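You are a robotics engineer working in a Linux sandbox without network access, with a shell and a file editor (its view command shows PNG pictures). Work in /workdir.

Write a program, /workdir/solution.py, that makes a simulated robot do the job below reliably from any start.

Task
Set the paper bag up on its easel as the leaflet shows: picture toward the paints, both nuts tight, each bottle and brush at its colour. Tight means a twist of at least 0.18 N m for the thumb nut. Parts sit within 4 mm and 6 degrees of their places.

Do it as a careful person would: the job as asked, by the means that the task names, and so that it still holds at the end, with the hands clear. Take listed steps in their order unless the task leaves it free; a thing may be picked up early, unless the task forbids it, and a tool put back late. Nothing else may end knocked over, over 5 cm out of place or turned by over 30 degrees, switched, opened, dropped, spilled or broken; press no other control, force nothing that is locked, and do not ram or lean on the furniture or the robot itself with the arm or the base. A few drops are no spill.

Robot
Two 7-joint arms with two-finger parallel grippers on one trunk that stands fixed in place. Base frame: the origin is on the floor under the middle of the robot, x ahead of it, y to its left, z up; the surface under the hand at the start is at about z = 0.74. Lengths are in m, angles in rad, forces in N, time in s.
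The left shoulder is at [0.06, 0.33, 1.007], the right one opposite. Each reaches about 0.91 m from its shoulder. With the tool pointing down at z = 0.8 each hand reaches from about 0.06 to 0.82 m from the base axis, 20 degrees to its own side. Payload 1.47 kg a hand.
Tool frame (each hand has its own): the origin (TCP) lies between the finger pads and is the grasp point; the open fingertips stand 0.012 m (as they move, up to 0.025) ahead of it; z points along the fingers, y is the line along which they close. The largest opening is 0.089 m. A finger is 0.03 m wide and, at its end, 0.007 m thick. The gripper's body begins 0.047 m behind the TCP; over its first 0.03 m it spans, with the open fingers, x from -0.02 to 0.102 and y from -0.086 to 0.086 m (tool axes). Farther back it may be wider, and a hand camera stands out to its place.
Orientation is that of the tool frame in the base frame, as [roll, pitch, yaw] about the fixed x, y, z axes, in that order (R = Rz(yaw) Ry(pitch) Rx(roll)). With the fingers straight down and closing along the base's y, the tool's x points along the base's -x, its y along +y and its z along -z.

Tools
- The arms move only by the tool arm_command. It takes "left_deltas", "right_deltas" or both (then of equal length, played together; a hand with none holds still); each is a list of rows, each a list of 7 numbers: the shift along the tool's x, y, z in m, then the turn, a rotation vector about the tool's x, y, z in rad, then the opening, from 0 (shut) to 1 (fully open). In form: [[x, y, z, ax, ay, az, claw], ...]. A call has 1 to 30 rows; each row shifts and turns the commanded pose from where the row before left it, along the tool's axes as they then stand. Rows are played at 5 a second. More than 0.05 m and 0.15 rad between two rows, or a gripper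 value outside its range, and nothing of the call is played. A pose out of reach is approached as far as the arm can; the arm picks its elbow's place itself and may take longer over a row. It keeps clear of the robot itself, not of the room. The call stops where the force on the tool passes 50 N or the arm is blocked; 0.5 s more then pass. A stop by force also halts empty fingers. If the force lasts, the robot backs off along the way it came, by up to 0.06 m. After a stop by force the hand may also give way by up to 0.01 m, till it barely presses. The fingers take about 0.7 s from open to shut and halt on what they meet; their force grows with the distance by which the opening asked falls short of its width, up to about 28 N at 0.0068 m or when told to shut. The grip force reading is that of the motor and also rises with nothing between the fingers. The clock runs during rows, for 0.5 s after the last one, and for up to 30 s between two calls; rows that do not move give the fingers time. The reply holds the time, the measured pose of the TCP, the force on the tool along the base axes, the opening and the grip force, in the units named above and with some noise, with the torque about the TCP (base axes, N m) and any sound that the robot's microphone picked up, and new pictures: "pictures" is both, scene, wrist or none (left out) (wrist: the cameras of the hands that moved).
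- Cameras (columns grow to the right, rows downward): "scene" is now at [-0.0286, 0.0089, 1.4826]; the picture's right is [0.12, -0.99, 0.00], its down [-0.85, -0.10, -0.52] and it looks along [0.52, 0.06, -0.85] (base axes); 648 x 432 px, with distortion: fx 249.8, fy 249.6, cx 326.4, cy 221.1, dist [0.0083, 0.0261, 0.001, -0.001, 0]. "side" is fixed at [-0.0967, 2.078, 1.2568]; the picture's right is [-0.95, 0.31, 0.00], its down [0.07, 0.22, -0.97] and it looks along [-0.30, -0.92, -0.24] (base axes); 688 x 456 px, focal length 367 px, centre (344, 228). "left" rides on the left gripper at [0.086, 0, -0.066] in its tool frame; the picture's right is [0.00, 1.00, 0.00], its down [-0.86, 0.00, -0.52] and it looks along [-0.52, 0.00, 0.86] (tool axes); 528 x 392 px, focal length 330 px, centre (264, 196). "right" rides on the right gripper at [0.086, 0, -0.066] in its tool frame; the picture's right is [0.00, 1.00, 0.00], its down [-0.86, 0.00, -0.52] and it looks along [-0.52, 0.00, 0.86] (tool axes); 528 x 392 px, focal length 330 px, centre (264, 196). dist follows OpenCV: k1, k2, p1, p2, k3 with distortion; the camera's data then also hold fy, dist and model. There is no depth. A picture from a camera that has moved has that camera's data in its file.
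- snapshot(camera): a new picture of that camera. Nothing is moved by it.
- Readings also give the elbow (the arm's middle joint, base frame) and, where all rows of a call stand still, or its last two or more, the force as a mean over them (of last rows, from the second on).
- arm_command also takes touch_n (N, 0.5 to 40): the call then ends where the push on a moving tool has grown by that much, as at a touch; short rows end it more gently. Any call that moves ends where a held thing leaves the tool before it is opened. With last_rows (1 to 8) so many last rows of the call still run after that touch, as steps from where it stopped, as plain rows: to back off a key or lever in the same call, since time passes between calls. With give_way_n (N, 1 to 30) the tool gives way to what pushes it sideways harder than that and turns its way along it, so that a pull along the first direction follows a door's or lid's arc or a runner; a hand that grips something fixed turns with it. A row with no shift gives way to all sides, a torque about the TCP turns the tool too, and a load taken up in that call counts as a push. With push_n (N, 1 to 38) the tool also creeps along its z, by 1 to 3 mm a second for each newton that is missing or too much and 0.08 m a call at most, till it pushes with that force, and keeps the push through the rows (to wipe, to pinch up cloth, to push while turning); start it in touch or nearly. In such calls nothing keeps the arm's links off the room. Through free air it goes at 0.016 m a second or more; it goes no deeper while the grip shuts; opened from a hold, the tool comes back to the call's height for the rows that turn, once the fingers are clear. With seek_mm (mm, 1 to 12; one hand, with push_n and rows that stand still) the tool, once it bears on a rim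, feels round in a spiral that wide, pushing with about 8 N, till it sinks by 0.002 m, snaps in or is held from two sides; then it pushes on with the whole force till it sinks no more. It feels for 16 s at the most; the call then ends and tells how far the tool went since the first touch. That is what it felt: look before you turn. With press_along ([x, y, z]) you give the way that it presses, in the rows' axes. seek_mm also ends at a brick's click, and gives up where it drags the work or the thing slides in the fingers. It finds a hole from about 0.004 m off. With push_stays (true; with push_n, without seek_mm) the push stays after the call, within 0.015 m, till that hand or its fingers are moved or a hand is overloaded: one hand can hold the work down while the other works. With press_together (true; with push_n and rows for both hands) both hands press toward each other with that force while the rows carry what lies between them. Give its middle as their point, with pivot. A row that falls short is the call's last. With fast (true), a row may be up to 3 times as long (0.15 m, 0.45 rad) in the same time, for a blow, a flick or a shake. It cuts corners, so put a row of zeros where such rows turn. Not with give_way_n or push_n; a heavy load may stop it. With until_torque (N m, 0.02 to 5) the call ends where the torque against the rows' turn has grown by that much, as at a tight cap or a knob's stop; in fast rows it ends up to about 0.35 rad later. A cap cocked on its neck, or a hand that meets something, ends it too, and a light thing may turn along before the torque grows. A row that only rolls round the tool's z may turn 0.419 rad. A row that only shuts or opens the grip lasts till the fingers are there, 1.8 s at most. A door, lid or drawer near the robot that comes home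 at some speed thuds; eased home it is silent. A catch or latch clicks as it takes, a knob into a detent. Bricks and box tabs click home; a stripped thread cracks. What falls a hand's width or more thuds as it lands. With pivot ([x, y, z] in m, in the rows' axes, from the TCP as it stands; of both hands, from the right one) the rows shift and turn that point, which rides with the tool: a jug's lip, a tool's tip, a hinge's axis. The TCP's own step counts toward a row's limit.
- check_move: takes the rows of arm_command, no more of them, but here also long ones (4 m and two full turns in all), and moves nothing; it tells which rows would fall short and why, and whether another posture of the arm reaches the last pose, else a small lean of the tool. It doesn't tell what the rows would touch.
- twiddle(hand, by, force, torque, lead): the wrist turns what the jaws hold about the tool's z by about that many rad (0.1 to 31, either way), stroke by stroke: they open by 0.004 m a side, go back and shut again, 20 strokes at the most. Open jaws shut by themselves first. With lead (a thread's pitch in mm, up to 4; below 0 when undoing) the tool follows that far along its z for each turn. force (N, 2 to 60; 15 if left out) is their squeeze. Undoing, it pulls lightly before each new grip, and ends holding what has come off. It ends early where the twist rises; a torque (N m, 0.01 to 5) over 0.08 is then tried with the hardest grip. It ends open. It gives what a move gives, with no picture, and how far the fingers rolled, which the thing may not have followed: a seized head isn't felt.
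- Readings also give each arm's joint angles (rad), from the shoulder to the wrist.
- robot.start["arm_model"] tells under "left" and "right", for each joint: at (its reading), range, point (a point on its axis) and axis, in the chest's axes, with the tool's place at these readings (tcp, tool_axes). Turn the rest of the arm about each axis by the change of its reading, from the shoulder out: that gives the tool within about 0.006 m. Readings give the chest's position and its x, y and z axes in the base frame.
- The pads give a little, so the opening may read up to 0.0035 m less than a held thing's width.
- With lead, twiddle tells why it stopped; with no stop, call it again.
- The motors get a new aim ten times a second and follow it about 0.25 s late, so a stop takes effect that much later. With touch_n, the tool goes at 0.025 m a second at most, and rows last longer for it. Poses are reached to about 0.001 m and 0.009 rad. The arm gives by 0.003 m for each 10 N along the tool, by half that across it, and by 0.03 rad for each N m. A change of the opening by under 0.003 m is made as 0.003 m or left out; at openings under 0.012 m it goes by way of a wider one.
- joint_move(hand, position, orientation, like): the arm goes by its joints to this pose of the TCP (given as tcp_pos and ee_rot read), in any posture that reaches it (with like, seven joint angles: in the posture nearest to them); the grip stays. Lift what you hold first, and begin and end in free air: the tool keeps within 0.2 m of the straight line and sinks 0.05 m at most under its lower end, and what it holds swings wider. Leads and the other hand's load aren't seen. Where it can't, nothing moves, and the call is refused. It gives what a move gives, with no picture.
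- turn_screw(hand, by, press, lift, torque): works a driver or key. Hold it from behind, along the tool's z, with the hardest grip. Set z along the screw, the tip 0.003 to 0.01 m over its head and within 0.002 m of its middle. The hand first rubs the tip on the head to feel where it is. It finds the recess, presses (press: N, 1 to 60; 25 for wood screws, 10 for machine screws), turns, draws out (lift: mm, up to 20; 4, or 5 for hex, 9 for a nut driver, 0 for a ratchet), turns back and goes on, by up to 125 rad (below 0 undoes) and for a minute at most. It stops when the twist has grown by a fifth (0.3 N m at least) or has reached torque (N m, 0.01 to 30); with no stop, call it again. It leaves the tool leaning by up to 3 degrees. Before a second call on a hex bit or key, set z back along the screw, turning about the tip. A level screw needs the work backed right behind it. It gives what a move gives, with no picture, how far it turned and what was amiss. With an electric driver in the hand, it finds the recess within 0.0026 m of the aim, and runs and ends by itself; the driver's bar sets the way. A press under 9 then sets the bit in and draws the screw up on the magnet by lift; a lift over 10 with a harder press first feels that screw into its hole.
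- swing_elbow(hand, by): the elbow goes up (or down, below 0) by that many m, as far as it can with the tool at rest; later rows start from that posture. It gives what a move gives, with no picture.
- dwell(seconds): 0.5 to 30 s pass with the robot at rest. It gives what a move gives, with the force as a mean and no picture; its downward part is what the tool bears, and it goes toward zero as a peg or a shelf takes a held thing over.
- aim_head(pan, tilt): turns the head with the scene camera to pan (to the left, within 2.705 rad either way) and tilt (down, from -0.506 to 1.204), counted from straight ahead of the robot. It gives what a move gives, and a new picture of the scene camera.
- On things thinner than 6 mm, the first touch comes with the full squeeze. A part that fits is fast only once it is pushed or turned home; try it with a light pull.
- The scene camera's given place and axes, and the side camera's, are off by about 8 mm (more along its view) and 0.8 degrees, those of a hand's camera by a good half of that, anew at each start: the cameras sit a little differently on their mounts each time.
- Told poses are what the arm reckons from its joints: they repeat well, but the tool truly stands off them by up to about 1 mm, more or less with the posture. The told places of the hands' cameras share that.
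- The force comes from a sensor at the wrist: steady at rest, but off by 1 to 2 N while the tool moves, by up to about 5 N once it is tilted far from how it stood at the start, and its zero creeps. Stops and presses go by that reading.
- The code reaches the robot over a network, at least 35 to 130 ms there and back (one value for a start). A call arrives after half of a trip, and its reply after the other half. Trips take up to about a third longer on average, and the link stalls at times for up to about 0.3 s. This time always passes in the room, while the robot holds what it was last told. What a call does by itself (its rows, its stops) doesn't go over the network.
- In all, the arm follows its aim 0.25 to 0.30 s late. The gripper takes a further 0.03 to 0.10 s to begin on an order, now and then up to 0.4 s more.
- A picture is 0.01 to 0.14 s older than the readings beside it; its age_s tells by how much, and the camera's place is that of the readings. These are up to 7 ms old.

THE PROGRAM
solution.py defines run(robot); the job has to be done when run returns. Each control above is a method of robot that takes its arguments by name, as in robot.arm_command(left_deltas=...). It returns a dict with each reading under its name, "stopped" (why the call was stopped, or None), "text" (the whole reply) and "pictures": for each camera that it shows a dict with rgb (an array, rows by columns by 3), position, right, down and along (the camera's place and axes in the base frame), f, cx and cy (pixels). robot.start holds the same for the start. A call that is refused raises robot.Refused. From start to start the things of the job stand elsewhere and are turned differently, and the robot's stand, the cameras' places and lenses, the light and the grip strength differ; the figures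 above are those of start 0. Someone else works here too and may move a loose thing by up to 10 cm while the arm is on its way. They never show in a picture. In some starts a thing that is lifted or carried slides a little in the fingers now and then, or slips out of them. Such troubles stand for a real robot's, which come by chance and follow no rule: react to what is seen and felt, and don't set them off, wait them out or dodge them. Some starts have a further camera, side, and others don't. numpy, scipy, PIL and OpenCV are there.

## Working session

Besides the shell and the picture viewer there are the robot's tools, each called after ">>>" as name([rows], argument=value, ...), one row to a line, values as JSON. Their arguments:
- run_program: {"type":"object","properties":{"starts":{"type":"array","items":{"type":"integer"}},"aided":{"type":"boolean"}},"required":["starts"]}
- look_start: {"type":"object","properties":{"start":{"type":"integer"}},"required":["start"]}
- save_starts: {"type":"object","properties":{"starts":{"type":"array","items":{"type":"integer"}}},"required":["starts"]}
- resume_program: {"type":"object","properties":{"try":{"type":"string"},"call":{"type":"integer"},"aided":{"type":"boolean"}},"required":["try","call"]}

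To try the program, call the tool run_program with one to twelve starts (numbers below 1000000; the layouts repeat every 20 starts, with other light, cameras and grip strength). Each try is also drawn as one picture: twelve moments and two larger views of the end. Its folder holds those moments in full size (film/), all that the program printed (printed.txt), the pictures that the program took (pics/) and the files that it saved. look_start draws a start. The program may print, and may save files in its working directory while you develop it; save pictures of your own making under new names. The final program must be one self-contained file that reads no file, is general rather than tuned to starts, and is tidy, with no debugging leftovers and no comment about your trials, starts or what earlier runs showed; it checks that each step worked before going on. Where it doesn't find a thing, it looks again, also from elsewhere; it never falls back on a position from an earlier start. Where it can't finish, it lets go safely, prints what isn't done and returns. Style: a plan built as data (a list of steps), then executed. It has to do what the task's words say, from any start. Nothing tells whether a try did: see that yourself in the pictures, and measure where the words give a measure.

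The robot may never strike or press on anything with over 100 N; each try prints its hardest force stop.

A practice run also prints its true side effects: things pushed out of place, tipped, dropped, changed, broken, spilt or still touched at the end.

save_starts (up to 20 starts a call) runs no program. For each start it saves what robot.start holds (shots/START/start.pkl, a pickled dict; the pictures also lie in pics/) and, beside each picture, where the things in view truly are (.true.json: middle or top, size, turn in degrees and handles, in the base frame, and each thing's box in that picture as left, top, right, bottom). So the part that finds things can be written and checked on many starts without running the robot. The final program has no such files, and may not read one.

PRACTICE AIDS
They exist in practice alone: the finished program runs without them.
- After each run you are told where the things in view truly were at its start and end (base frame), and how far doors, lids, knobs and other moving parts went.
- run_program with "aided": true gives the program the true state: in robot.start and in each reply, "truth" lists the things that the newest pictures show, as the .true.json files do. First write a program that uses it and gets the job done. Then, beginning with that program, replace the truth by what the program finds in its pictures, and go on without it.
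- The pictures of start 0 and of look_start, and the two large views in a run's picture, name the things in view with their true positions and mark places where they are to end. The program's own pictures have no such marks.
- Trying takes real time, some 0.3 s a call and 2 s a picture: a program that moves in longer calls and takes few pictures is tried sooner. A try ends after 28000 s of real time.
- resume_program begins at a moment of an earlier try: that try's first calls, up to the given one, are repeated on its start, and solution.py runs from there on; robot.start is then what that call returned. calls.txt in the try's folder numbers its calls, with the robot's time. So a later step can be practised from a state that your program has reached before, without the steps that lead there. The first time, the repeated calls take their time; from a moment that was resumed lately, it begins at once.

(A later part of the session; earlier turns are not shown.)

```bash
cd /workdir && ls && wc -l src/*.py && cat src/a_geom.py src/b_kit.py
```

```text
build.sh
dev
dims.py
dump.py
dv.py
lg.py
mock.py
mont.py
pics
pk.py
runs
shots
solution.py
src
start0
t1.py
t10.py
t2.py
t3.py
t4.py
t5.py
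t6.py
t7.py
t8.py
t9.py
v
  237 src/a_geom.py
  173 src/b_kit.py
  227 src/c_vision.py
  190 src/d_arm.py
  302 src/e_see.py
  444 src/f_job.py
   98 src/z_debug.py
 1671 total
"""Sets the paper bag up on its easel as the leaflet shows.

Every part has a small rigid model.  The models are fitted to the hand cameras'
pictures, grips and paths are chosen against them, and each part is seated by
sight and touch and checked afterwards.  Lengths are in mm, angles in degrees,
poses are 4x4 matrices in the robot's base frame.
"""
from functools import cache, cached_property
from itertools import accumulate, product
from types import SimpleNamespace

import cv2
import numpy as np
from numpy.linalg import inv, norm
from scipy.spatial.transform import Rotation

EYE = np.eye(4)
X, Y, Z = np.eye(3)
RANDOM = np.random.default_rng(0)


class Trouble(Exception):
    """A step did not go as planned."""


# ------------------------------------------------------------------ geometry

def twist(step):
    """Pose(s) from a shift and a rotation vector, given as six numbers each."""
    step = np.asarray(step, float)
    pose = np.tile(EYE, step.shape[:-1] + (1, 1))
    turns = Rotation.from_rotvec(step[..., 3:].reshape(-1, 3), degrees=True)
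    pose[..., :3, :3] = turns.as_matrix().reshape(step.shape[:-1] + (3, 3))
    pose[..., :3, 3] = step[..., :3]
    return pose


def untwist(pose):
    turns = Rotation.from_matrix(pose[..., :3, :3].reshape(-1, 3, 3)).as_rotvec(degrees=True)
    return np.concatenate([pose[..., :3, 3], turns.reshape(pose.shape[:-2] + (3,))], -1)


def shift(x=0.0, y=0.0, z=0.0):
    return twist([x, y, z, 0, 0, 0])


def turn(axis, angle):
    return twist([0, 0, 0, *(axis * angle)])


def rotate(pose, vectors):
    return np.asarray(vectors) @ np.swapaxes(pose[..., :3, :3], -1, -2)


def carry(pose, points):
    return rotate(pose, points) + pose[..., None, :3, 3]


def unit(vectors):
    return vectors / np.maximum(norm(vectors, axis=-1, keepdims=True), 1e-9)


def dot(a, b):
    return np.einsum('...i,...i', a, b)


def angle_between(a, b):
    return np.degrees(np.arccos(np.clip(dot(unit(a), unit(b)), -1, 1)))


def heading(pose):
    return np.degrees(np.arctan2(pose[1, 0] - pose[0, 1], pose[0, 0] + pose[1, 1]))


def levelled(pose):
    return shift(*pose[:3, 3]) @ turn(Z, heading(pose))


def ring(diameter, sides, at=(0, 0)):
    angles = (np.arange(sides) + 0.5) * 2 * np.pi / sides
    return np.c_[np.cos(angles), np.sin(angles)] * diameter / 2 + at


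def oblong(xs, ys):
    return np.array([(xs[0], ys[0]), (xs[1], ys[0]), (xs[1], ys[1]), (xs[0], ys[1])], float)


def span(size, middle=0.0):
    return middle - size / 2, middle + size / 2


def edge(a, b, face, other_face=None, smooth=False):
    """Samples along an edge: point, step, both faces' normals, and if it shows as an outline only."""
    a, b = np.asarray(a, float), np.asarray(b, float)
    count = max(1, round(norm(b - a) / 3))
    points = a + (np.arange(count)[:, None] + 0.5) / count * (b - a)
    rest = np.r_[(b - a) / count, face, face if other_face is None else other_face, smooth]
    return np.c_[points, np.tile(rest, (count, 1))]


def loop(outline, z, face=Z, frame=EYE):
    """Edge samples round a hole or a mark in a flat face."""
    corners = carry(frame, np.c_[outline, np.full(len(outline), z)])
    return np.vstack([edge(a, b, rotate(frame, face)) for a, b in zip(corners, np.roll(corners, -1, 0))])


def band(diameter, z):
    """Edge samples round a drum, where its colour changes."""
    corners = ring(diameter, 24)
    return np.vstack([edge((*a, z), (*b, z), unit(np.r_[a + b, 0])) for a, b in zip(corners, np.roll(corners, -1, 0))])


class Prism:
    """A convex solid: an outline drawn out along frame's z, with its planes, edges and painted skin."""

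    def __init__(self, outline, zs, colour=None, smooth=False, drawn=True, frame=EYE):
        self.colour = colour
        low, high = (carry(frame, np.c_[outline, np.full(len(outline), z)]) for z in zs)
        self.corners, up, rise = np.vstack([low, high]), frame[:3, 2], high[0] - low[0]
        sides = np.roll(low, -1, 0) - low
        normals = unit(np.cross(sides, up))
        faces = np.vstack([normals[np.linspace(0, len(low), 8, endpoint=False).astype(int)], up, -up])
        self.planes = np.c_[faces, -(self.corners @ faces.T).max(0)]
        self.planes[:8, 3] *= 0.965 if smooth else 1
        edges, self.patches = [], []
        middle = low.mean(0)
        for a, side, normal, before in zip(low, sides, normals, np.roll(normals, 1, 0)):
            edges += [edge(a, a + rise, normal, before, smooth), edge(a, a + side, normal, -up),
                      edge(a + rise, a + rise + side, normal, up)]
            self.patches += [(a, side, rise, normal, 1), (middle, a - middle, a + side - middle, -up, 0.5),
                             (middle + rise, a - middle, a + side - middle, up, 0.5)]
        self.edges = np.vstack(edges)
        self.drawn = drawn

    def skin(self, count):
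        """Evenly scattered surface samples: point, normal, area."""
        areas = np.array([share * norm(np.cross(u, v)) for _, u, v, _, share in self.patches])
        rows = []
        for k, i in enumerate(np.searchsorted(np.cumsum(areas), (np.arange(count) + 0.5) / count * areas.sum())):
            a, u, v, normal, share = self.patches[i]
            s, t = (0.5 + k * np.array([0.7549, 0.5698])) % 1
            if share < 1 and s + t > 1:
                s, t = 1 - s, 1 - t
            rows.append(np.r_[a + s * u + t * v, normal, areas.sum() / count])
        return np.array(rows)


def box(xs, ys, zs, colour=None, drawn=True):
    return Prism(oblong(xs, ys), zs, colour, drawn=drawn)


def drum(diameter, zs, colour=None, drawn=True):
    return Prism(ring(diameter, 24), zs, colour, smooth=True, drawn=drawn)


class Shape:
    """Prisms that make up one rigid thing, with the further edges on their faces."""

    def __init__(self, prisms, lines=()):
        self.planes = np.array([prism.planes for prism in prisms])
        self.corners = np.vstack([prism.corners for prism in prisms])
        self.middle = (self.corners.min(0) + self.corners.max(0)) / 2
        self.rims = np.vstack([prism.edges[::3, :3] for prism in prisms] + [self.corners])
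        self.edges, self.skins = np.vstack([np.zeros((0, 13)), *lines]), []
        for k, prism in enumerate(prisms):
            others, edges = np.delete(self.planes, k, 0), prism.edges
            for out, back in ((6, 9), (9, 6)):
                beside = edges[:, :3] + 0.3 * edges[:, out:out + 3] - 0.1 * edges[:, back:back + 3]
                edges = edges[(gaps(others, beside) > 0).all(-1)]
            if prism.drawn:
                self.edges = np.vstack([self.edges, edges])
            if prism.colour:
                skin = prism.skin(120 // len(prisms) + 30)
                self.skins.append((prism.colour, skin[(gaps(others, skin[:, :3] + 0.3 * skin[:, 3:6]) > 0).all(-1)]))


def gaps(planes, points):
    """How far each point is outside each solid."""
    flat, widest = points.reshape(-1, 3), -np.inf
    for face in np.swapaxes(planes, 0, 1):
        widest = np.maximum(widest, flat @ face[:, :3].T + face[:, 3])
    return widest.reshape(points.shape[:-1] + (len(planes),))


def clearance(balls, radii, planes):
    """The least distance to the solids, for each set of balls; anything over 60 counts as 60."""
    least = np.full(len(balls), 60.0)
    for first in range(0, len(balls), 24):
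        some = balls[first:first + 24]
        bounds = np.array(list(product(*zip(some.min((0, 1)), some.max((0, 1))))))
        near = planes[(planes[..., :3] @ bounds.T + planes[..., 3:]).min(-1).max(-1) < 60 + radii.max()]
        if len(near):
            apart = gaps(near.astype(np.float32), some.astype(np.float32)).min(-1) - radii
            least[first:first + 24] = np.minimum(apart.min(-1), 60)
    return least


def entry(planes, origin, points):
    """The share of the way from origin to each point at which it first enters a solid from outside."""
    first = np.full(len(points), np.inf)
    for solid in planes:
        start = solid[:, :3] @ origin + solid[:, 3]
        if start.max() < 0:
            continue
        rate = solid[:, :3] @ (points - origin).T + 1e-9
        shares = -start[:, None] / rate
        enter = np.where(rate < 0, shares, 0).max(0)
        first = np.where((enter < np.where(rate > 0, shares, np.inf).min(0)) & (enter < first), enter, first)
    return first


class Body:
    """A shape at a pose, which rides on its parent if it has one.  local is None while it is not found."""

    def __init__(self, shape, local=None, parent=None):
        self.shape, self.local, self.parent = shape, local, parent

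    @property
    def pose(self):
        return self.local if self.parent is None else self.parent.pose @ self.local

    def put(self, pose, parent=None):
        self.local, self.parent = pose if parent is None else inv(parent.pose) @ pose, parent

    @property
    def planes(self):
        return self.shape.planes @ inv(self.pose)

    @property
    def middle(self):
        return carry(self.pose, self.shape.middle)[0]


def planes_of(bodies):
    return np.concatenate([np.zeros((0, 10, 4))] + [body.planes for body in bodies])


# ------------------------------------------------------------------ the hand

DOWN = np.diag([-1.0, 1, -1, 1])
LENS = shift(86, 0, -66) @ turn(Y, -31.2) @ turn(Z, 90)
WIDE_OPEN = 89


def fingertip(opening):
    """How far the fingertips stand ahead of the tool's point."""
    return np.sqrt(55 ** 2 - (opening / 2 - 9) ** 2) - 29.9


@cache
def hand(opening):
    """The gripper as boxes, and the same filled with balls for measuring clearances."""
    tip, pad = fingertip(opening), opening / 2
    finger = [(15, 0, 6.5, -14, 0), (15, 0, 13, -48, -14), (15, 3, 23, -68, -42), (8, 15, 45, -92, -58)]
    boxes = [((-x, x), sorted([side * (pad + inner), side * (pad + outer)]), (tip + back, tip + front))
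             for x, inner, outer, back, front in finger for side in (1, -1)]
    boxes += [(span(46), span(100), (-80, -47)), (span(74), span(104), (-150, -80)),
              ((-60, -37), span(40), (-120, -80)), ((72, 114), span(28), (-100, -60)),
              ((37, 85), span(12), (-135, -90)), (span(84), span(84), (-290, -150))]
    balls = []
    for limits in np.array(boxes, float):
        sizes = limits[:, 1] - limits[:, 0]
        radius = min(sizes.min() / 2, 25)
        counts = np.ceil((sizes - 2 * radius) / max(1.3 * radius, 7)).astype(int) + 1
        steps = [np.linspace(low + radius, high - radius, count) for (low, high), count in zip(limits, counts)]
        balls += [(*centre, radius) for centre in product(*steps)] + [(*corner, 0) for corner in product(*limits)]
    return SimpleNamespace(shape=Shape([box(*limits, drawn=False) for limits in boxes]), balls=np.array(balls))


def hand_clearance(tools, opening, planes):
    balls = hand(round(opening)).balls
    return clearance(carry(tools, balls[:, :3]), balls[:, 3], planes)


def grips_on(shape, width, spots, yaws, pitches, depths, sides=(0,), play=8):
    """The ways to hold a shape: the tool's pose in its frame, the jaws' width, their play, and a cost."""
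    ways = np.array(list(product(range(len(spots)), yaws, pitches, depths, sides)), float)
    spot, none = np.array(spots, float)[ways[:, 0].astype(int)], np.zeros(len(ways))
    tools = (twist(np.c_[spot, none, none, ways[:, 1]]) @ twist(np.c_[none, none, none, none, -ways[:, 2], none])
             @ DOWN @ twist(np.c_[ways[:, 4], none, ways[:, 3] - fingertip(width), none, none, none]))
    pad = np.array(list(product(np.arange(-13, 14, 2), [width / 2 - 1], fingertip(width) - np.arange(1, 38, 2))))
    area = 4.0 * (gaps(shape.planes, carry(tools, pad)).min(-1) < 0).sum(-1)
    fit = (area >= 40) & (hand_clearance(tools, width + 2 * play, shape.planes) > min(play, 4) - 1)
    cost = 120 / area.clip(1, 200) + norm(spot[:, :2], axis=1) / 60 + abs(ways[:, 4]) / 20 + 4 / play
    return [SimpleNamespace(tool=tool, width=width, play=play, cost=price) for tool, price in zip(tools[fit], cost[fit])]


# ------------------------------------------------------------------- the kit
# Each thing has its origin in the middle of its underside, x to the back of the easel and y to the left.

TABLE_HEIGHT, BOARD_THICKNESS, RACK_TOP, RACK_FLOOR = 740, 9, 22, 4
BASE_TOP, WELL_FLOOR, POST_X, POST_Y, WELL_X = 30, 10, 35, 73.5, -35
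POST_HEIGHT, STUD_HEIGHT, BAR_THICKNESS, NUT_HEIGHT, NUT_RISE = 191, 21, 10, 14, 6
POST_TOP = WELL_FLOOR + POST_HEIGHT
WELLS = {'red': (100, 33.4, (190, 60, 50)), 'green': (40, 33.4, (60, 110, 75)),
         'black': (-55, 13, (60, 60, 60)), 'blue': (-105, 13, (70, 100, 180))}
FACING_FRONT = turn(Y, -90)
ALL_ROUND, PITCHES = range(0, 360, 30), range(-80, 81, 10)

BASE_OUTLINE = oblong(span(140), span(270))
BASE_HOLES = [(outline, (110, 80, 50)) for outline in
              [oblong(span(24.8, POST_X), span(24.8, y)) for y in (POST_Y, -POST_Y)]
              + [ring(size, 24, (WELL_X, y)) for y, size, _ in WELLS.values()]]
BASE_MARKS = [(oblong(span(7.9, -62.6), span(23.4, y)), rgb) for y, _, rgb in WELLS.values()]
BASE = Shape([Prism(BASE_OUTLINE, (0, BASE_TOP))], [loop(outline, BASE_TOP) for outline, _ in BASE_HOLES + BASE_MARKS])

BOARD = Shape([box(span(330, -20), span(820), (-BOARD_THICKNESS, 0))])
RACKS = Shape([box(span(50, -35), span(180, 280), (0, RACK_TOP)), box(span(60, 70), span(220, 280), (0, RACK_TOP)),
               box(span(40, 70), span(150, -275), (0, RACK_TOP))])
TABLE = Shape([box((-235, 600), span(2000), (-99, -BOARD_THICKNESS), drawn=False)])
KEEP_OUT = [Shape([box(*limits, drawn=False)]) for limits in
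            [((185, 600), (-600, 150), (-9, 270)), ((-20, 600), (465, 900), (-9, 115)),
             ((270, 600), span(2000), (-9, 999)), (span(3000), (-999, -660), (-9, 999))]]
UNKNOWN_ROOM = Shape([box((200, 999), span(2000), (0, 990), drawn=False), box(span(2000), (-999, -560), (0, 2000), drawn=False)])
UNSURVEYED = Shape([box((-235, 185), span(1000), (0, 110), drawn=False)])


class Kind:
    """A kind of part: how it can be held and lie, which turns about z leave it alike, and if it can be flipped."""

    def __init__(self, shape, grips, rests, yaws=(0, 180), flips=False):
        self.shape, self.grips, self.rests, self.yaws, self.flips = shape, grips, np.array(rests), yaws, flips
        self.round = yaws is ALL_ROUND


@cache
def upright():
    half, groove, top = 11.8, 3.4, POST_HEIGHT
    shape = Shape([box((-half, -groove), span(2 * half), (0, top), 'pine'), box((groove, half), span(2 * half), (0, top), 'pine'),
                   box(span(2 * groove), span(12), (20, top), drawn=False), box(span(2 * groove), span(2 * half), (0, 20)),
                   drum(6, (top, top + STUD_HEIGHT))])
    grips = grips_on(shape, 24, [(0, 0, 175), (0, 0, 150), (0, 0, 110)], range(0, 360, 90), PITCHES, [18])
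    return Kind(shape, grips, [EYE, turn(Y, 90), turn(Y, 90) @ turn(Z, 90)])


@cache
def bag():
    handle = [(170, -29.5), (190, -29.5), (205, -23), (214, -8), (214, 8), (205, 23), (190, 29.5), (170, 29.5)]
    shape = Shape([box(span(4.8), span(132.6), (0, 170)), Prism(np.array(handle), span(5), drawn=False, frame=FACING_FRONT)],
                  [loop(oblong((10, 160), span(119.6)), 2.4, frame=FACING_FRONT)])
    grips = grips_on(shape, 5, [(0, y, 165) for y in (-30, 0, 30)], (90, 270), PITCHES, [14])
    by_handle = grips_on(shape, 5, [(0, y, 204) for y in (-12, 0, 12)], (90, 270), range(-80, 81, 5), [12, 20])
    for grip in by_handle:
        grip.cost += 2.5
    return Kind(shape, grips + by_handle, [turn(Y, 90), turn(Y, -90)], yaws=(0,))


@cache
def bar():
    zs = 0, BAR_THICKNESS
    shape = Shape([box(xs, span(77), zs, 'teal') for xs in ((-13.9, -6), (6, 13.9))]
                  + [box(span(27.8), ys, zs, 'teal') for ys in ((-98, -38.5), (38.5, 98))],
                  [loop(ring(7.8, 12, (0, y)), z, face) for y in (POST_Y, -POST_Y) for z, face in zip(zs, (-Z, Z))])
    pitches, depths = range(-50, 51, 10), np.arange(-12, 4, 1.5)
    grips = grips_on(shape, 28, [(0, y, 5) for y in (-50, -25, 0, 25, 50)], (90, 270), pitches, depths)
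    by_rail = grips_on(shape, 8, [(-10, 0, 5), (10, 0, 5)], (90, 270), pitches, depths, play=2.6)
    return Kind(shape, grips + by_rail, [EYE, turn(Y, 90)], flips=True)


@cache
def nut():
    zs = 0, NUT_HEIGHT
    shape = Shape([drum(27.6, zs, 'ochre')], [loop(ring(6, 12), z, face) for z, face in zip(zs, (-Z, Z))])
    grips = grips_on(shape, 27, [(0, 0, 7)], ALL_ROUND, range(-60, 61, 10), (-2, 0.5, 3, 5.2), (-7, 0, 7), play=7)
    return Kind(shape, grips, [EYE, turn(Y, 45), turn(Y, 90)], yaws=ALL_ROUND, flips=True)


@cache
def bottle(colour):
    shape = Shape([drum(31.6, (24, 41.5), colour), drum(31.6, (2, 24), 'black'), drum(31.6, (41.5, 63), 'black'),
                   drum(31.6, (63, 72), colour), drum(28, (72, 78), drawn=False), drum(25, (78, 99.5), 'white'),
                   drum(29, (0, 2), drawn=False)], [band(31.6, z) for z in (6.5, 24, 41.5, 63)] + [band(25, 79)])
    grips = (grips_on(shape, 25, [(0, 0, 90)], ALL_ROUND, range(-30, 31, 10), [8])
             + grips_on(shape, 31.6, [(0, 0, 60)], ALL_ROUND, PITCHES, [10, 14]))
    return Kind(shape, grips, [EYE, turn(Y, 90)], yaws=ALL_ROUND)


@cache
def brush(colour):
    shape = Shape([drum(12, (0, 104), colour), drum(10.5, (104, 129)), drum(10, (129, 150), drawn=False)])
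    grips = grips_on(shape, 12, [(0, 0, 100), (0, 0, 85)], ALL_ROUND, PITCHES, [4, 10])
    return Kind(shape, grips, [turn(Y, 90)], yaws=ALL_ROUND)


class Part(Body):
    """A part with its place on the base, the heights over that at which it enters and is clear, and its rack."""

    def __init__(self, name, sort, place, depth, clear, rack=None):
        super().__init__(sort.shape)
        self.name, self.kind, self.place, self.depth, self.clear = name, sort, shift(*place), depth, clear
        self.rack = rack and shift(*rack, RACK_FLOOR)
        self.seated = self.tight = False


def kit():
    well, groove = BASE_TOP - WELL_FLOOR, POST_TOP - BASE_TOP
    nut_z, stud = POST_TOP + BAR_THICKNESS + NUT_RISE, STUD_HEIGHT - BAR_THICKNESS - NUT_RISE
    parts = [Part('right upright', upright(), (POST_X, -POST_Y, WELL_FLOOR), well, well + 14, (-35, 235)),
             Part('left upright', upright(), (POST_X, POST_Y, WELL_FLOOR), well, well + 14, (-35, 325)),
             Part('bag', bag(), (POST_X, 0, BASE_TOP), groove, groove + STUD_HEIGHT + 10, (71, 280)),
             Part('bar', bar(), (POST_X, 0, POST_TOP), STUD_HEIGHT, 53),
             Part('left nut', nut(), (POST_X, POST_Y, nut_z), stud, stud + 14),
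             Part('right nut', nut(), (POST_X, -POST_Y, nut_z), stud, stud + 14)]
    parts += [Part(f'{colour} bottle', bottle(colour), (WELL_X, WELLS[colour][0], WELL_FLOOR), well, well + 14)
              for colour in ('red', 'green')]
    parts += [Part(f'{colour} brush', brush(colour), (WELL_X, WELLS[colour][0], WELL_FLOOR), well, well + 14, (70, y))
              for colour, y in (('black', -315), ('blue', -235))]
    return {part.name: part for part in parts}
```

```bash
cd /workdir && cat src/c_vision.py src/d_arm.py
```

```text
# -------------------------------------------------------------------- vision

def ramp(values, low, high):
    return np.clip((values - low) / (high - low), 0, 1)


class View:
    """One picture, with where it was taken from and what of the robot stood in it."""

    def __init__(self, picture, mount, blinds=()):
        self.rgb, self.focal = picture['rgb'], picture['f']
        self.centre = np.array([picture['cx'], picture['cy']]) - 0.5
        if 'dist' in picture:
            def lens(fy):
                return np.array([[self.focal, 0, self.centre[0]], [0, fy, self.centre[1]], [0, 0, 1]])
            self.rgb = cv2.undistort(self.rgb, lens(picture.get('fy', self.focal)), np.array(picture['dist']),
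                                     None, lens(self.focal))
        axes = np.column_stack([picture['right'], picture['down'], picture['along']])
        self.told = twist([*np.multiply(picture['position'], 1000), *Rotation.from_matrix(axes).as_rotvec(True)])
        self.mount, self.local, self.blinds = mount, EYE, list(blinds)
        self.size = np.array(self.rgb.shape[1::-1])

    @property
    def camera(self):
        return self.told @ self.mount.local @ self.local

    def pixels(self, local):
        return self.centre + self.focal * local[..., :2] / np.maximum(local[..., 2:], 1)

    def project(self, points):
        return self.pixels(carry(inv(self.camera), points))

    def inside(self, pixels, border=3):
        return ((pixels > border) & (pixels < self.size - 1 - border)).all(-1)

    def index(self, pixels):
        cells = np.clip(pixels + 0.5, 0, self.size - 1).astype(int)
        return cells[..., 1], cells[..., 0]

    def depth(self, bodies):
        """Picture of the depth at which the given bodies or the robot block the sight."""
        size = self.size // 4
        grid = np.mgrid[:size[1], :size[0]][::-1].reshape(2, -1).T * 4 + 1.5
        rays = carry(self.camera, np.c_[(grid - self.centre) / self.focal, np.ones(len(grid))])
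        depth = entry(planes_of(self.blinds + list(bodies)), self.camera[:3, 3], rays)
        return cv2.resize(np.minimum(depth, 9999).reshape(size[::-1]).astype(np.float32), tuple(self.size),
                          interpolation=cv2.INTER_NEAREST)

    @cached_property
    def slopes(self):
        """Colour gradients along the columns and the rows, relative to the brightness there."""
        smooth = cv2.GaussianBlur(self.rgb.astype(np.float32), (0, 0), 0.7)
        level = cv2.GaussianBlur(smooth.mean(2), (0, 0), 2.5)[..., None] + 35
        return [cv2.Sobel(smooth, -1, *order) / 8 / level for order in ((1, 0), (0, 1))]

    @cached_property
    def ridges(self):
        """For sharp and for rough matching: how well each pixel lies on an edge of each of 8 directions."""
        sharp = []
        for angle in np.arange(8) * np.pi / 8:
            cos, sin = np.float32(np.cos(angle)), np.float32(np.sin(angle))
            across = norm(self.slopes[1] * cos - self.slopes[0] * sin, axis=2)
            along = norm(self.slopes[0] * cos + self.slopes[1] * sin, axis=2)
            strength = np.maximum(across - along, 0)
            sharp.append(strength / (strength + 0.06))
        rough = [cv2.GaussianBlur(cv2.dilate(layer, np.ones((3, 3))), (0, 0), 2) for layer in sharp]
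        return np.array(sharp, np.float16), np.array(rough, np.float16)

    @cached_property
    def colours(self):
        """For each colour of the kit: a picture that is 1 where it shows and -1 where it does not."""
        hue, sat, value = cv2.split(cv2.cvtColor(cv2.blur(self.rgb, (2, 2), anchor=(0, 0)).astype(np.float32),
                                                 cv2.COLOR_RGB2HSV))
        light = value / np.percentile(value, 80)

        def tint(middle, width, least):
            off = np.abs((hue - middle + 180) % 360 - 180)
            return ramp(off, width + 4, width - 4) * ramp(sat, least - 0.06, least + 0.06) * ramp(light, 0.08, 0.16)

        dark = ramp(light, 0.42, 0.3) * ramp(sat, 0.5, 0.35)
        shown = {'teal': tint(183, 22, 0.35), 'ochre': tint(39, 9, 0.72), 'blue': tint(222, 20, 0.45),
                 'red': tint(2, 14, 0.55), 'green': tint(135, 35, 0.3),
                 'black': dark, 'white': ramp(sat, 0.22, 0.14) * ramp(light, 0.4, 0.7),
                 'pine': tint(35, 10, 0.25) * (0.5 + 0.25 * ramp(light, 0.9, 1.1))}
        return {name: (2 * share - 1).astype(np.float16) for name, share in shown.items()}


def drawn_edges(edges, to_camera, view):
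    """Points in the camera's frame, pixels, steps in the picture, and which samples face the camera."""
    local = carry(to_camera, edges[:, :3])
    eye = inv(to_camera)[..., None, :3, 3] - edges[:, :3]
    one, other = dot(eye, edges[:, 6:9]) > 0, dot(eye, edges[:, 9:12]) > 0
    pixels = view.pixels(local)
    steps = view.pixels(local + rotate(to_camera, edges[:, 3:6])) - pixels
    shown = np.where(edges[:, 12] > 0, one != other, one | other) & (local[..., 2] > 20) & view.inside(pixels)
    return local, pixels, steps, shown


def match(shape, poses, sights, rough):
    """How well the shape at each pose explains the edges and colours in the (view, depth) pairs."""
    score = np.zeros(len(poses))
    thin = max(1, len(shape.edges) // (250 if rough else 600)) | 1
    for view, depth in sights:
        to_camera = inv(view.camera) @ poses
        local, pixels, steps, shown = drawn_edges(shape.edges[::thin], to_camera, view)
        cells = view.index(pixels)
        way = np.round(np.arctan2(steps[..., 1], steps[..., 0]) * 8 / np.pi).astype(int) % 8
        fit = view.ridges[rough][(way, *cells)] - (0.3 if rough else 0.2)
        score += thin * dot(fit * (shown & (local[..., 2] < depth[cells] + 4)), np.minimum(norm(steps, axis=-1), 9))
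        for colour, skin in shape.skins:
            local = carry(to_camera, skin[:, :3])
            pixels, ahead = view.pixels(local), np.maximum(local[..., 2], 40)
            cells = view.index(pixels)
            area = np.maximum(-dot(rotate(to_camera, skin[:, 3:6]), local), 0) * skin[:, 6] * view.focal ** 2 / ahead ** 3
            score += 0.04 * dot(area * (view.inside(pixels) & (ahead < depth[cells] + 4)), view.colours[colour][cells])
    return score


def climb(shape, pose, frame, spread, sights, rounds=8):
    """The best matching pose near the given one; spread tells how far it may be off along frame's axes."""
    spread = np.asarray(spread, float)
    mean, scatter = np.zeros(6), np.eye(6)
    for k in range(rounds):
        trials = np.vstack([np.zeros(6), mean, RANDOM.multivariate_normal(mean, scatter, 240 if k else 480)])
        poses = frame @ twist(trials * spread) @ inv(frame) @ pose
        scores = match(shape, poses, sights, rough=k < rounds / 2)
        order = np.argsort(-scores + 0.004 * abs(scores.max()) * dot(trials, trials))
        elite = trials[order[:16]]
        mean, scatter = elite[:8].mean(0), 0.8 * np.cov(elite.T) + 0.2 * scatter
    return poses[order[0]], scores[order[0]]


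def edge_offsets(body, view, blockers, reach):
    """Visible edge samples of a body, with how far off and how strong the picture's nearest edge is."""
    local, pixels, steps, shown = drawn_edges(body.shape.edges, inv(view.camera) @ body.pose, view)
    eye = view.camera[:3, 3]
    points = carry(body.pose, body.shape.edges[shown, :3])
    free = entry(planes_of(blockers + view.blinds) + [0, 0, 0, 0.8], eye, points) > 1 - 1.5 / norm(points - eye, axis=1)
    local, pixels, steps = local[shown][free], pixels[shown][free], steps[shown][free]
    if not len(local):
        return SimpleNamespace(local=local, normal=pixels, **dict.fromkeys(('offset', 'length', 'strength'), np.zeros(0)))
    along = unit(steps)
    normal = along[:, ::-1] * [1, -1]
    offsets = np.arange(-reach - 0.5, reach + 0.6, 0.5)
    slope = 0
    for side in (-1, 0, 1):
        spots = (pixels + side * along)[:, None] + offsets[:, None] * normal[:, None]
        parts = [cv2.remap(layer, spots.astype(np.float32), None, cv2.INTER_CUBIC) for layer in view.slopes]
        slope = slope + (parts[0] * normal[:, :1, None] + parts[1] * normal[:, 1:, None]) / 3
    profile = norm(slope, axis=2)
    left, middle, right = profile[:, :-2], profile[:, 1:-1], profile[:, 2:]
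    worth = ((middle >= left) & (middle > right)) * middle / (middle + 0.05) * np.exp(-(offsets[1:-1] / reach) ** 2)
    best = np.arange(len(local)), worth.argmax(1)
    fine = (left[best] - right[best]) / np.minimum(left[best] - 2 * middle[best] + right[best], -1e-9) / 4
    return SimpleNamespace(local=local, normal=normal, offset=offsets[1:-1][best[1]] + np.clip(fine, -0.3, 0.3),
                           length=np.minimum(norm(steps, axis=1), 6),
                           strength=(worth[best] > 0) * ramp(middle[best], 0.012, 0.06))


def agreement(body, views, bodies):
    """The share of the body's visible edges that the pictures show, and their length in pixels."""
    found = [edge_offsets(body, view, bodies, 2) for view in views]
    length = sum(edges.length.sum() for edges in found)
    return sum(edges.length @ (np.minimum(3 * edges.strength, 1) * (abs(edges.offset) < 1.2)) for edges in found) / max(length, 1), length


def adjust(views, bodies, free, blockers=(), loose=(), reaches=(3, 3, 2, 2, 1.5, 1.5)):
    """Least squares fit of the bodies' edges to the pictures.

    free maps the bodies that may move to a frame and to how far they may be off along its axes;
    loose maps views and camera mounts to how far they may be off.  Returns each one's covariance.
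    """
    loose = dict(loose)
    slots = {thing: slice(6 * k, 6 * k + 6) for k, thing in enumerate([*free, *loose])}
    starts = {body: (body.local, inv(body.pose) @ frame) for body, (frame, _) in free.items()}
    prior = np.concatenate([spread for _, spread in free.values()] + list(loose.values())).astype(float) ** -2
    state = np.concatenate([np.zeros(6 * len(free))] + [untwist(thing.local) for thing in loose])
    solids = list(dict.fromkeys([*bodies, *blockers]))
    for reach in reaches:
        slopes, offsets, weights = [], [], []
        for view, body in product(views, bodies):
            edges = edge_offsets(body, view, solids, reach)
            depth = edges.local[:, 2:]
            pull = np.c_[edges.normal, -dot(edges.normal, edges.local[:, :2] / depth)] * view.focal / depth
            slope = np.zeros((len(pull), len(state)))
            for thing in (body, body.parent, view, view.mount):
                if thing in slots:
                    to_frame = inv(thing.pose @ starts[thing][1]) @ view.camera if thing in free else EYE
                    lever, way = carry(to_frame, edges.local), rotate(to_frame, pull if thing in free else -pull)
                    slope[:, slots[thing]] = np.c_[way, np.radians(np.cross(lever, way))]
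            slopes.append(slope)
            offsets.append(edges.offset)
            weights.append(edges.strength * edges.length / 4)
        slope, offset, weight = np.vstack(slopes), np.concatenate(offsets), np.concatenate(weights)
        step = np.zeros(len(state))
        for scale in (reach, reach / 2, reach / 3):
            trusted = slope.T * weight / (1 + ((offset - slope @ step) / scale) ** 2) ** 2
            covariance = inv(trusted @ slope + np.diag(prior))
            step = covariance @ (trusted @ offset - prior * state)
        state += step
        for thing, slot in slots.items():
            local, frame = starts.get(thing, (EYE, EYE))
            thing.local = local @ frame @ twist(state[slot]) @ inv(frame)
    return {thing: covariance[slot, slot] for thing, slot in slots.items()}


def spot_base(view):
    """Where the base's pattern of holes and marks best fits the picture, and how well."""
    scale, size = 3, 380
    pattern = np.full((56, 100, 3), (150, 115, 75), np.float32)
    for outline, colour in [(BASE_OUTLINE, (225, 190, 135)), *BASE_HOLES, *BASE_MARKS]:
        corners = (outline[:, ::-1] / scale + (49.5, 27.5)) * 16
        cv2.fillConvexPoly(pattern, corners.round().astype(np.int32), colour, shift=4)
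    pattern = cv2.GaussianBlur(pattern, (0, 0), 0.8)
    grid = (np.mgrid[:size, :size].reshape(2, -1).T - size / 2) * scale
    best = -1, None
    for yaw in range(-88, 90, 4):
        plan = shift(550, 0, TABLE_HEIGHT + BOARD_THICKNESS) @ turn(Z, yaw)
        pixels = view.project(carry(plan, np.c_[grid, np.full(len(grid), BASE_TOP)])).astype(np.float32)
        above = cv2.remap(view.rgb, pixels.reshape(size, size, 2), None, cv2.INTER_LINEAR).astype(np.float32)
        fits = cv2.matchTemplate(above, pattern, cv2.TM_CCOEFF_NORMED)
        cell = np.unravel_index(np.nan_to_num(fits).argmax(), fits.shape)
        if fits[cell] > best[0]:
            best = fits[cell], plan @ shift(*(np.add(cell, (27.5, 49.5)) - size / 2) * scale)
    return best


# ------------------------------------------------------------------ the arms

UPPER_ARM, FOREARM, WRIST_OFFSET, HAND_LENGTH, ELBOW_SIZE = 297.7, 351.2, 76, 247, 110


def between(start, goal, pace, sweep, laps=0):
    """Poses on the straight way to goal, at most pace mm and sweep degrees apart; laps adds whole rolls."""
    change = inv(start) @ goal
    swing = unit(np.cross(Z, change[:3, 2])) * angle_between(Z, change[:3, 2])
    roll = heading(twist([0, 0, 0, *-swing]) @ change) + 360 * laps
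    count = int(max(norm(change[:3, 3]) / pace, np.hypot(norm(swing), roll) / sweep)) + 1
    shares = np.arange(1, count + 1)[:, None] / count
    return start @ twist(shares * [*change[:3, 3], *swing]) @ twist(shares * [0, 0, 0, 0, 0, roll])


class Arm:
    """One arm: its readings, the pose it was last told, and a model of what it can reach."""

    def __init__(self, robot, side):
        self.robot, self.side, self.sign = robot, side, 1 if side == 'left' else -1
        start, model = robot.start, robot.start['arm_model'][side]
        self.points = 1000 * (np.array(model['point'] + [model['tcp']]) @ start['chest axes'] + start['chest position'])
        self.axes = unit(np.array(model['axis']) @ start['chest axes'])
        self.rest, self.ranges, self.shoulder = np.degrees(model['at']), np.degrees(model['range']), self.points[1]
        self.mount, self.held, self.parked = Body(None, EYE), None, False
        self.read(start)
        self.aim, self.lag, self.jaws = self.pose, EYE, self.opening

    def read(self, reply):
        def value(name):
            return np.array(reply[f'{self.side}_{name}'], float)
        self.pose = twist([*1000 * value('tcp_pos'), *Rotation.from_euler('xyz', value('ee_rot')).as_rotvec(True)])
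        self.opening, self.elbow = min(1000 * float(value('opening')), WIDE_OPEN), 1000 * value('elbow')
        self.force, self.joints = value('wrist_force'), np.degrees(value('joint angles'))
        self.roll = self.joints[6]

    def bodies(self):
        """The hand and the forearm as they stand."""
        reach = carry(self.pose, -HAND_LENGTH * Z)[0] - self.elbow
        slant = unit(np.cross(Z, reach)) * angle_between(Z, reach)
        forearm = Shape([box(span(130), span(130), (-50, norm(reach)), drawn=False)])
        return [Body(hand(round(self.opening)).shape, self.pose), Body(forearm, twist([*self.elbow, *slant]))]

    def posture(self, tools):
        """With the elbow up: the reach left over, the last joint's angle, the wrist's bend, elbow and wrist."""
        along = tools[..., :3, 2]
        hub = tools[..., :3, 3] - HAND_LENGTH * along
        fore = unit(hub - self.shoulder) - 0.3 * Z
        for _ in range(3):
            out = unit(fore - along * dot(fore, along)[..., None])
            wrist = hub - WRIST_OFFSET * out
            line = unit(wrist - self.shoulder)
            length = np.clip(norm(wrist - self.shoulder, axis=-1, keepdims=True), 60, UPPER_ARM + FOREARM - 1)
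            ahead = (UPPER_ARM ** 2 - FOREARM ** 2 + length ** 2) / (2 * length)
            up = unit(Z - line * line[..., 2:])
            elbow = self.shoulder + ahead * line + np.sqrt(np.maximum(UPPER_ARM ** 2 - ahead ** 2, 0)) * up
            inward = np.cross(np.cross(up, line), unit(wrist - elbow))
            fore = unit(unit(wrist - elbow) + 0.226 * inward)
        roll = self.sign * np.degrees(np.arctan2(dot(out, tools[..., :3, 1]), dot(out, tools[..., :3, 0])))
        bend = angle_between(fore, along) * np.where(dot(out, inward) < 0.35, 1, -1)
        return SimpleNamespace(slack=UPPER_ARM + FOREARM - norm(wrist - self.shoulder, axis=-1), roll=roll, bend=bend,
                               elbow=elbow, wrist=wrist)

    def strain(self, tools):
        """A cost for how awkward each pose is; infinite where it is out of reach."""
        at = self.posture(tools)
        fit = (at.slack > 6) & (at.slack < 505) & (at.bend > 10) & (at.bend < 150) & (abs(at.roll) < 166)
        tilt = angle_between(tools[..., :3, 2], -Z)
        cost = (25 / np.maximum(at.slack, 1) + ramp(at.slack, 440, 505) + 2 * ramp(at.bend, 35, 10)
                + ramp(abs(at.roll), 135, 166) + ramp(self.sign * tools[..., 1, 3], 0, -300) + tilt / 80 + (tilt / 55) ** 2)
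        return np.where(fit, cost, np.inf)

    def clearance(self, tools, planes):
        """How far hand, forearm and load keep from the solids."""
        at = self.posture(tools)
        forearm = at.wrist[:, None] + np.linspace(0, 1, 6)[:, None] * (at.elbow - at.wrist)[:, None]
        least = np.minimum(hand_clearance(tools, max(self.opening, self.jaws), planes),
                           clearance(forearm, np.full(6, 62), planes))
        if self.held:
            rims = self.held.shape.rims[::2]
            least = np.minimum(least, clearance(carry(tools @ self.held.local, rims), np.zeros(len(rims)), planes))
        return least

    def rows(self, poses):
        steps = untwist(inv([self.aim, *poses[:-1]]) @ poses)
        return np.c_[steps[:, :3] / 1000, np.radians(steps[:, 3:]), np.full(len(steps), self.jaws / WIDE_OPEN)].tolist()

    def links(self, joints):
        """The joints' points, followed by the tool's, and the joints' axes at these angles."""
        turns = twist(np.c_[np.zeros((7, 3)), self.axes * (joints - self.rest)[:, None]])
        turns[:, :3, 3] = self.points[:7] - rotate(turns, self.points[:7, None])[:, 0]
        moves = np.array([EYE, *accumulate(turns, np.matmul)])
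        return carry(moves, self.points[:, None])[:, 0], rotate(moves[:7], self.axes[:, None])[:, 0]

    def can_follow(self, poses, planes):
        """Whether the arm, which moves its joints as little as it can, gets through the poses with its elbow clear."""
        way = np.concatenate([self.aim[None]] + [between(a, b, 15, 4) for a, b in zip([self.aim, *poses], poses)])
        joints, elbows = self.joints, []
        for a, b in zip(way, way[1:]):
            points, axes = self.links(joints)
            rates = np.r_[np.radians(np.cross(axes, points[7] - points[:7])).T, axes.T]
            joints = (joints + np.linalg.pinv(rates) @ np.r_[b[:3, 3] - a[:3, 3], untwist(b @ inv(a))[3:]]).clip(*self.ranges.T)
            elbows.append(points[3:4])
        room = clearance(np.array(elbows), np.array([ELBOW_SIZE]), planes)
        some = np.array(poses)[::-1][::len(poses) // 28 + 1][::-1]
        return (room.min() > min(10, room[0] - 2)
                and 'fall short' not in self.robot.check_move(**{f'{self.side}_deltas': self.rows(some)})['text'])

    def play(self, poses, **until):
        """Moves through the poses, one row each.  Returns whether the touch or torque asked for ended it."""
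        self.parked = False
        for first in range(0, len(poses), 30):
            some = np.array(poses[first:first + 30])
            way = [self.aim, *some]
            reply = self.robot.arm_command(**{f'{self.side}_deltas': self.rows(some)}, **until)
            self.read(reply)
            self.aim, why = some[-1], reply['stopped'] or ''
            if 'now the measured' in reply['text'] or 'out of reach' in reply['text']:
                self.aim = self.pose
            elif why:
                passed = np.concatenate([between(a, b, 0.2, 1) for a, b in zip(way, way[1:])])
                self.aim = passed[norm(untwist(inv(self.pose @ self.lag) @ passed), axis=1).argmin()]
            if self.held and self.jaws == 0 and ('left the tool' in why or self.opening < 1):
                part, self.held = self.held, None
                part.put(None)
                raise Trouble(f'the {part.name} slipped out of the fingers')
            if why:
                if until and ('changed by as much' in why or 'torque grew' in why):
                    return True
                if 'left the tool' in why:
                    return False
                raise Trouble(why)
            off = untwist(inv(self.pose) @ self.aim)
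            if norm(off[:3]) > 6 or norm(off[3:]) > 2.5 or 'out of reach' in reply['text']:
                self.aim = self.pose
                raise Trouble(f'the {self.side} hand fell short of its aim')
        self.lag = inv(self.pose) @ self.aim
        return False

    def glide(self, goal, pace=20, **until):
        """Goes straight to goal, allowing for how far the tool last stood off its aim."""
        return self.play(between(self.aim, goal @ self.lag, pace, min(pace, 7)), **until)

    def grip(self, opening):
        self.jaws, lag = min(opening, WIDE_OPEN), self.lag
        self.play([self.aim])
        self.lag = lag

    def routes(self, start, goal, roll, planes, tries=60):
        """Yields clear ways from start to goal, the plainest first, as lists of (from, to, laps)."""
        top = max(start[2, 3], goal[2, 3])
        detours = [[]]
        for pull, rise in sorted(product((0, 70, 150), (0, 25, 60, 110, 170, 240)), key=sum):
            detours += [[shift(-pull, 0, top + rise - end[2, 3]) @ end for end in (start, goal)]]
        for _ in range(tries):
            detours += [[shift(*RANDOM.normal((-60, 0, 60), 70)) @ end for end in (start, goal)]]
        at_ends = self.clearance(np.array([start, goal]), planes)
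        for detour, laps in product(detours, (0, 1, -1)):
            corners = [start, *detour, goal]
            legs = [(a, b, laps * (k == len(detour) // 2)) for k, (a, b) in enumerate(zip(corners, corners[1:]))]
            poses = np.concatenate([start[None]] + [between(a, b, 12, 4, extra) for a, b, extra in legs])
            at = self.posture(poses)
            rolls = np.unwrap(at.roll, period=360)
            rolls += 360 * np.round((roll - rolls[0]) / 360)
            if (abs(rolls).max() > max(167, abs(rolls[0]) + 2) or abs(rolls[-1]) > 180
                    or at.slack.min() < min(4, at.slack[0] - 1) or at.slack.max() > max(515, at.slack[0] + 1)
                    or at.bend.min() < min(5, at.bend[0] - 1)):
                continue
            gone = np.r_[0, np.cumsum(norm(np.diff(poses[:, :3, 3], axis=0), axis=1))]
            needed = np.minimum(at_ends[0] + 0.2 * gone, at_ends[1] + 0.2 * (gone[-1] - gone)).clip(None, 20) - 1.5
            if all((self.clearance(poses[k::3], planes) >= needed[k::3]).all() for k in range(min(3, len(poses)))):
                yield legs

    def travel(self, goal, planes):
        """Goes to goal on a way that keeps clear of the solids."""
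        pace = 30 if self.held else 45
        for sag in (20, 3):
            if self.elbow[2] < self.posture(self.pose).elbow[2] - sag:
                self.read(self.robot.swing_elbow(hand=self.side, by=0.3))
                self.aim, self.lag = self.pose, EYE
            for legs, _ in zip(self.routes(self.aim, goal, self.roll, planes), range(4)):
                poses = [pose for a, b, laps in legs for pose in [*between(a, b, pace, 8, laps), b]]
                if self.can_follow(poses, planes):
                    self.play(poses)
                    self.aim = self.pose @ twist(0.75 * untwist(self.lag))
                    self.lag = inv(self.pose) @ self.aim
                    return
        raise Trouble(f'the {self.side} hand has no clear way')
```

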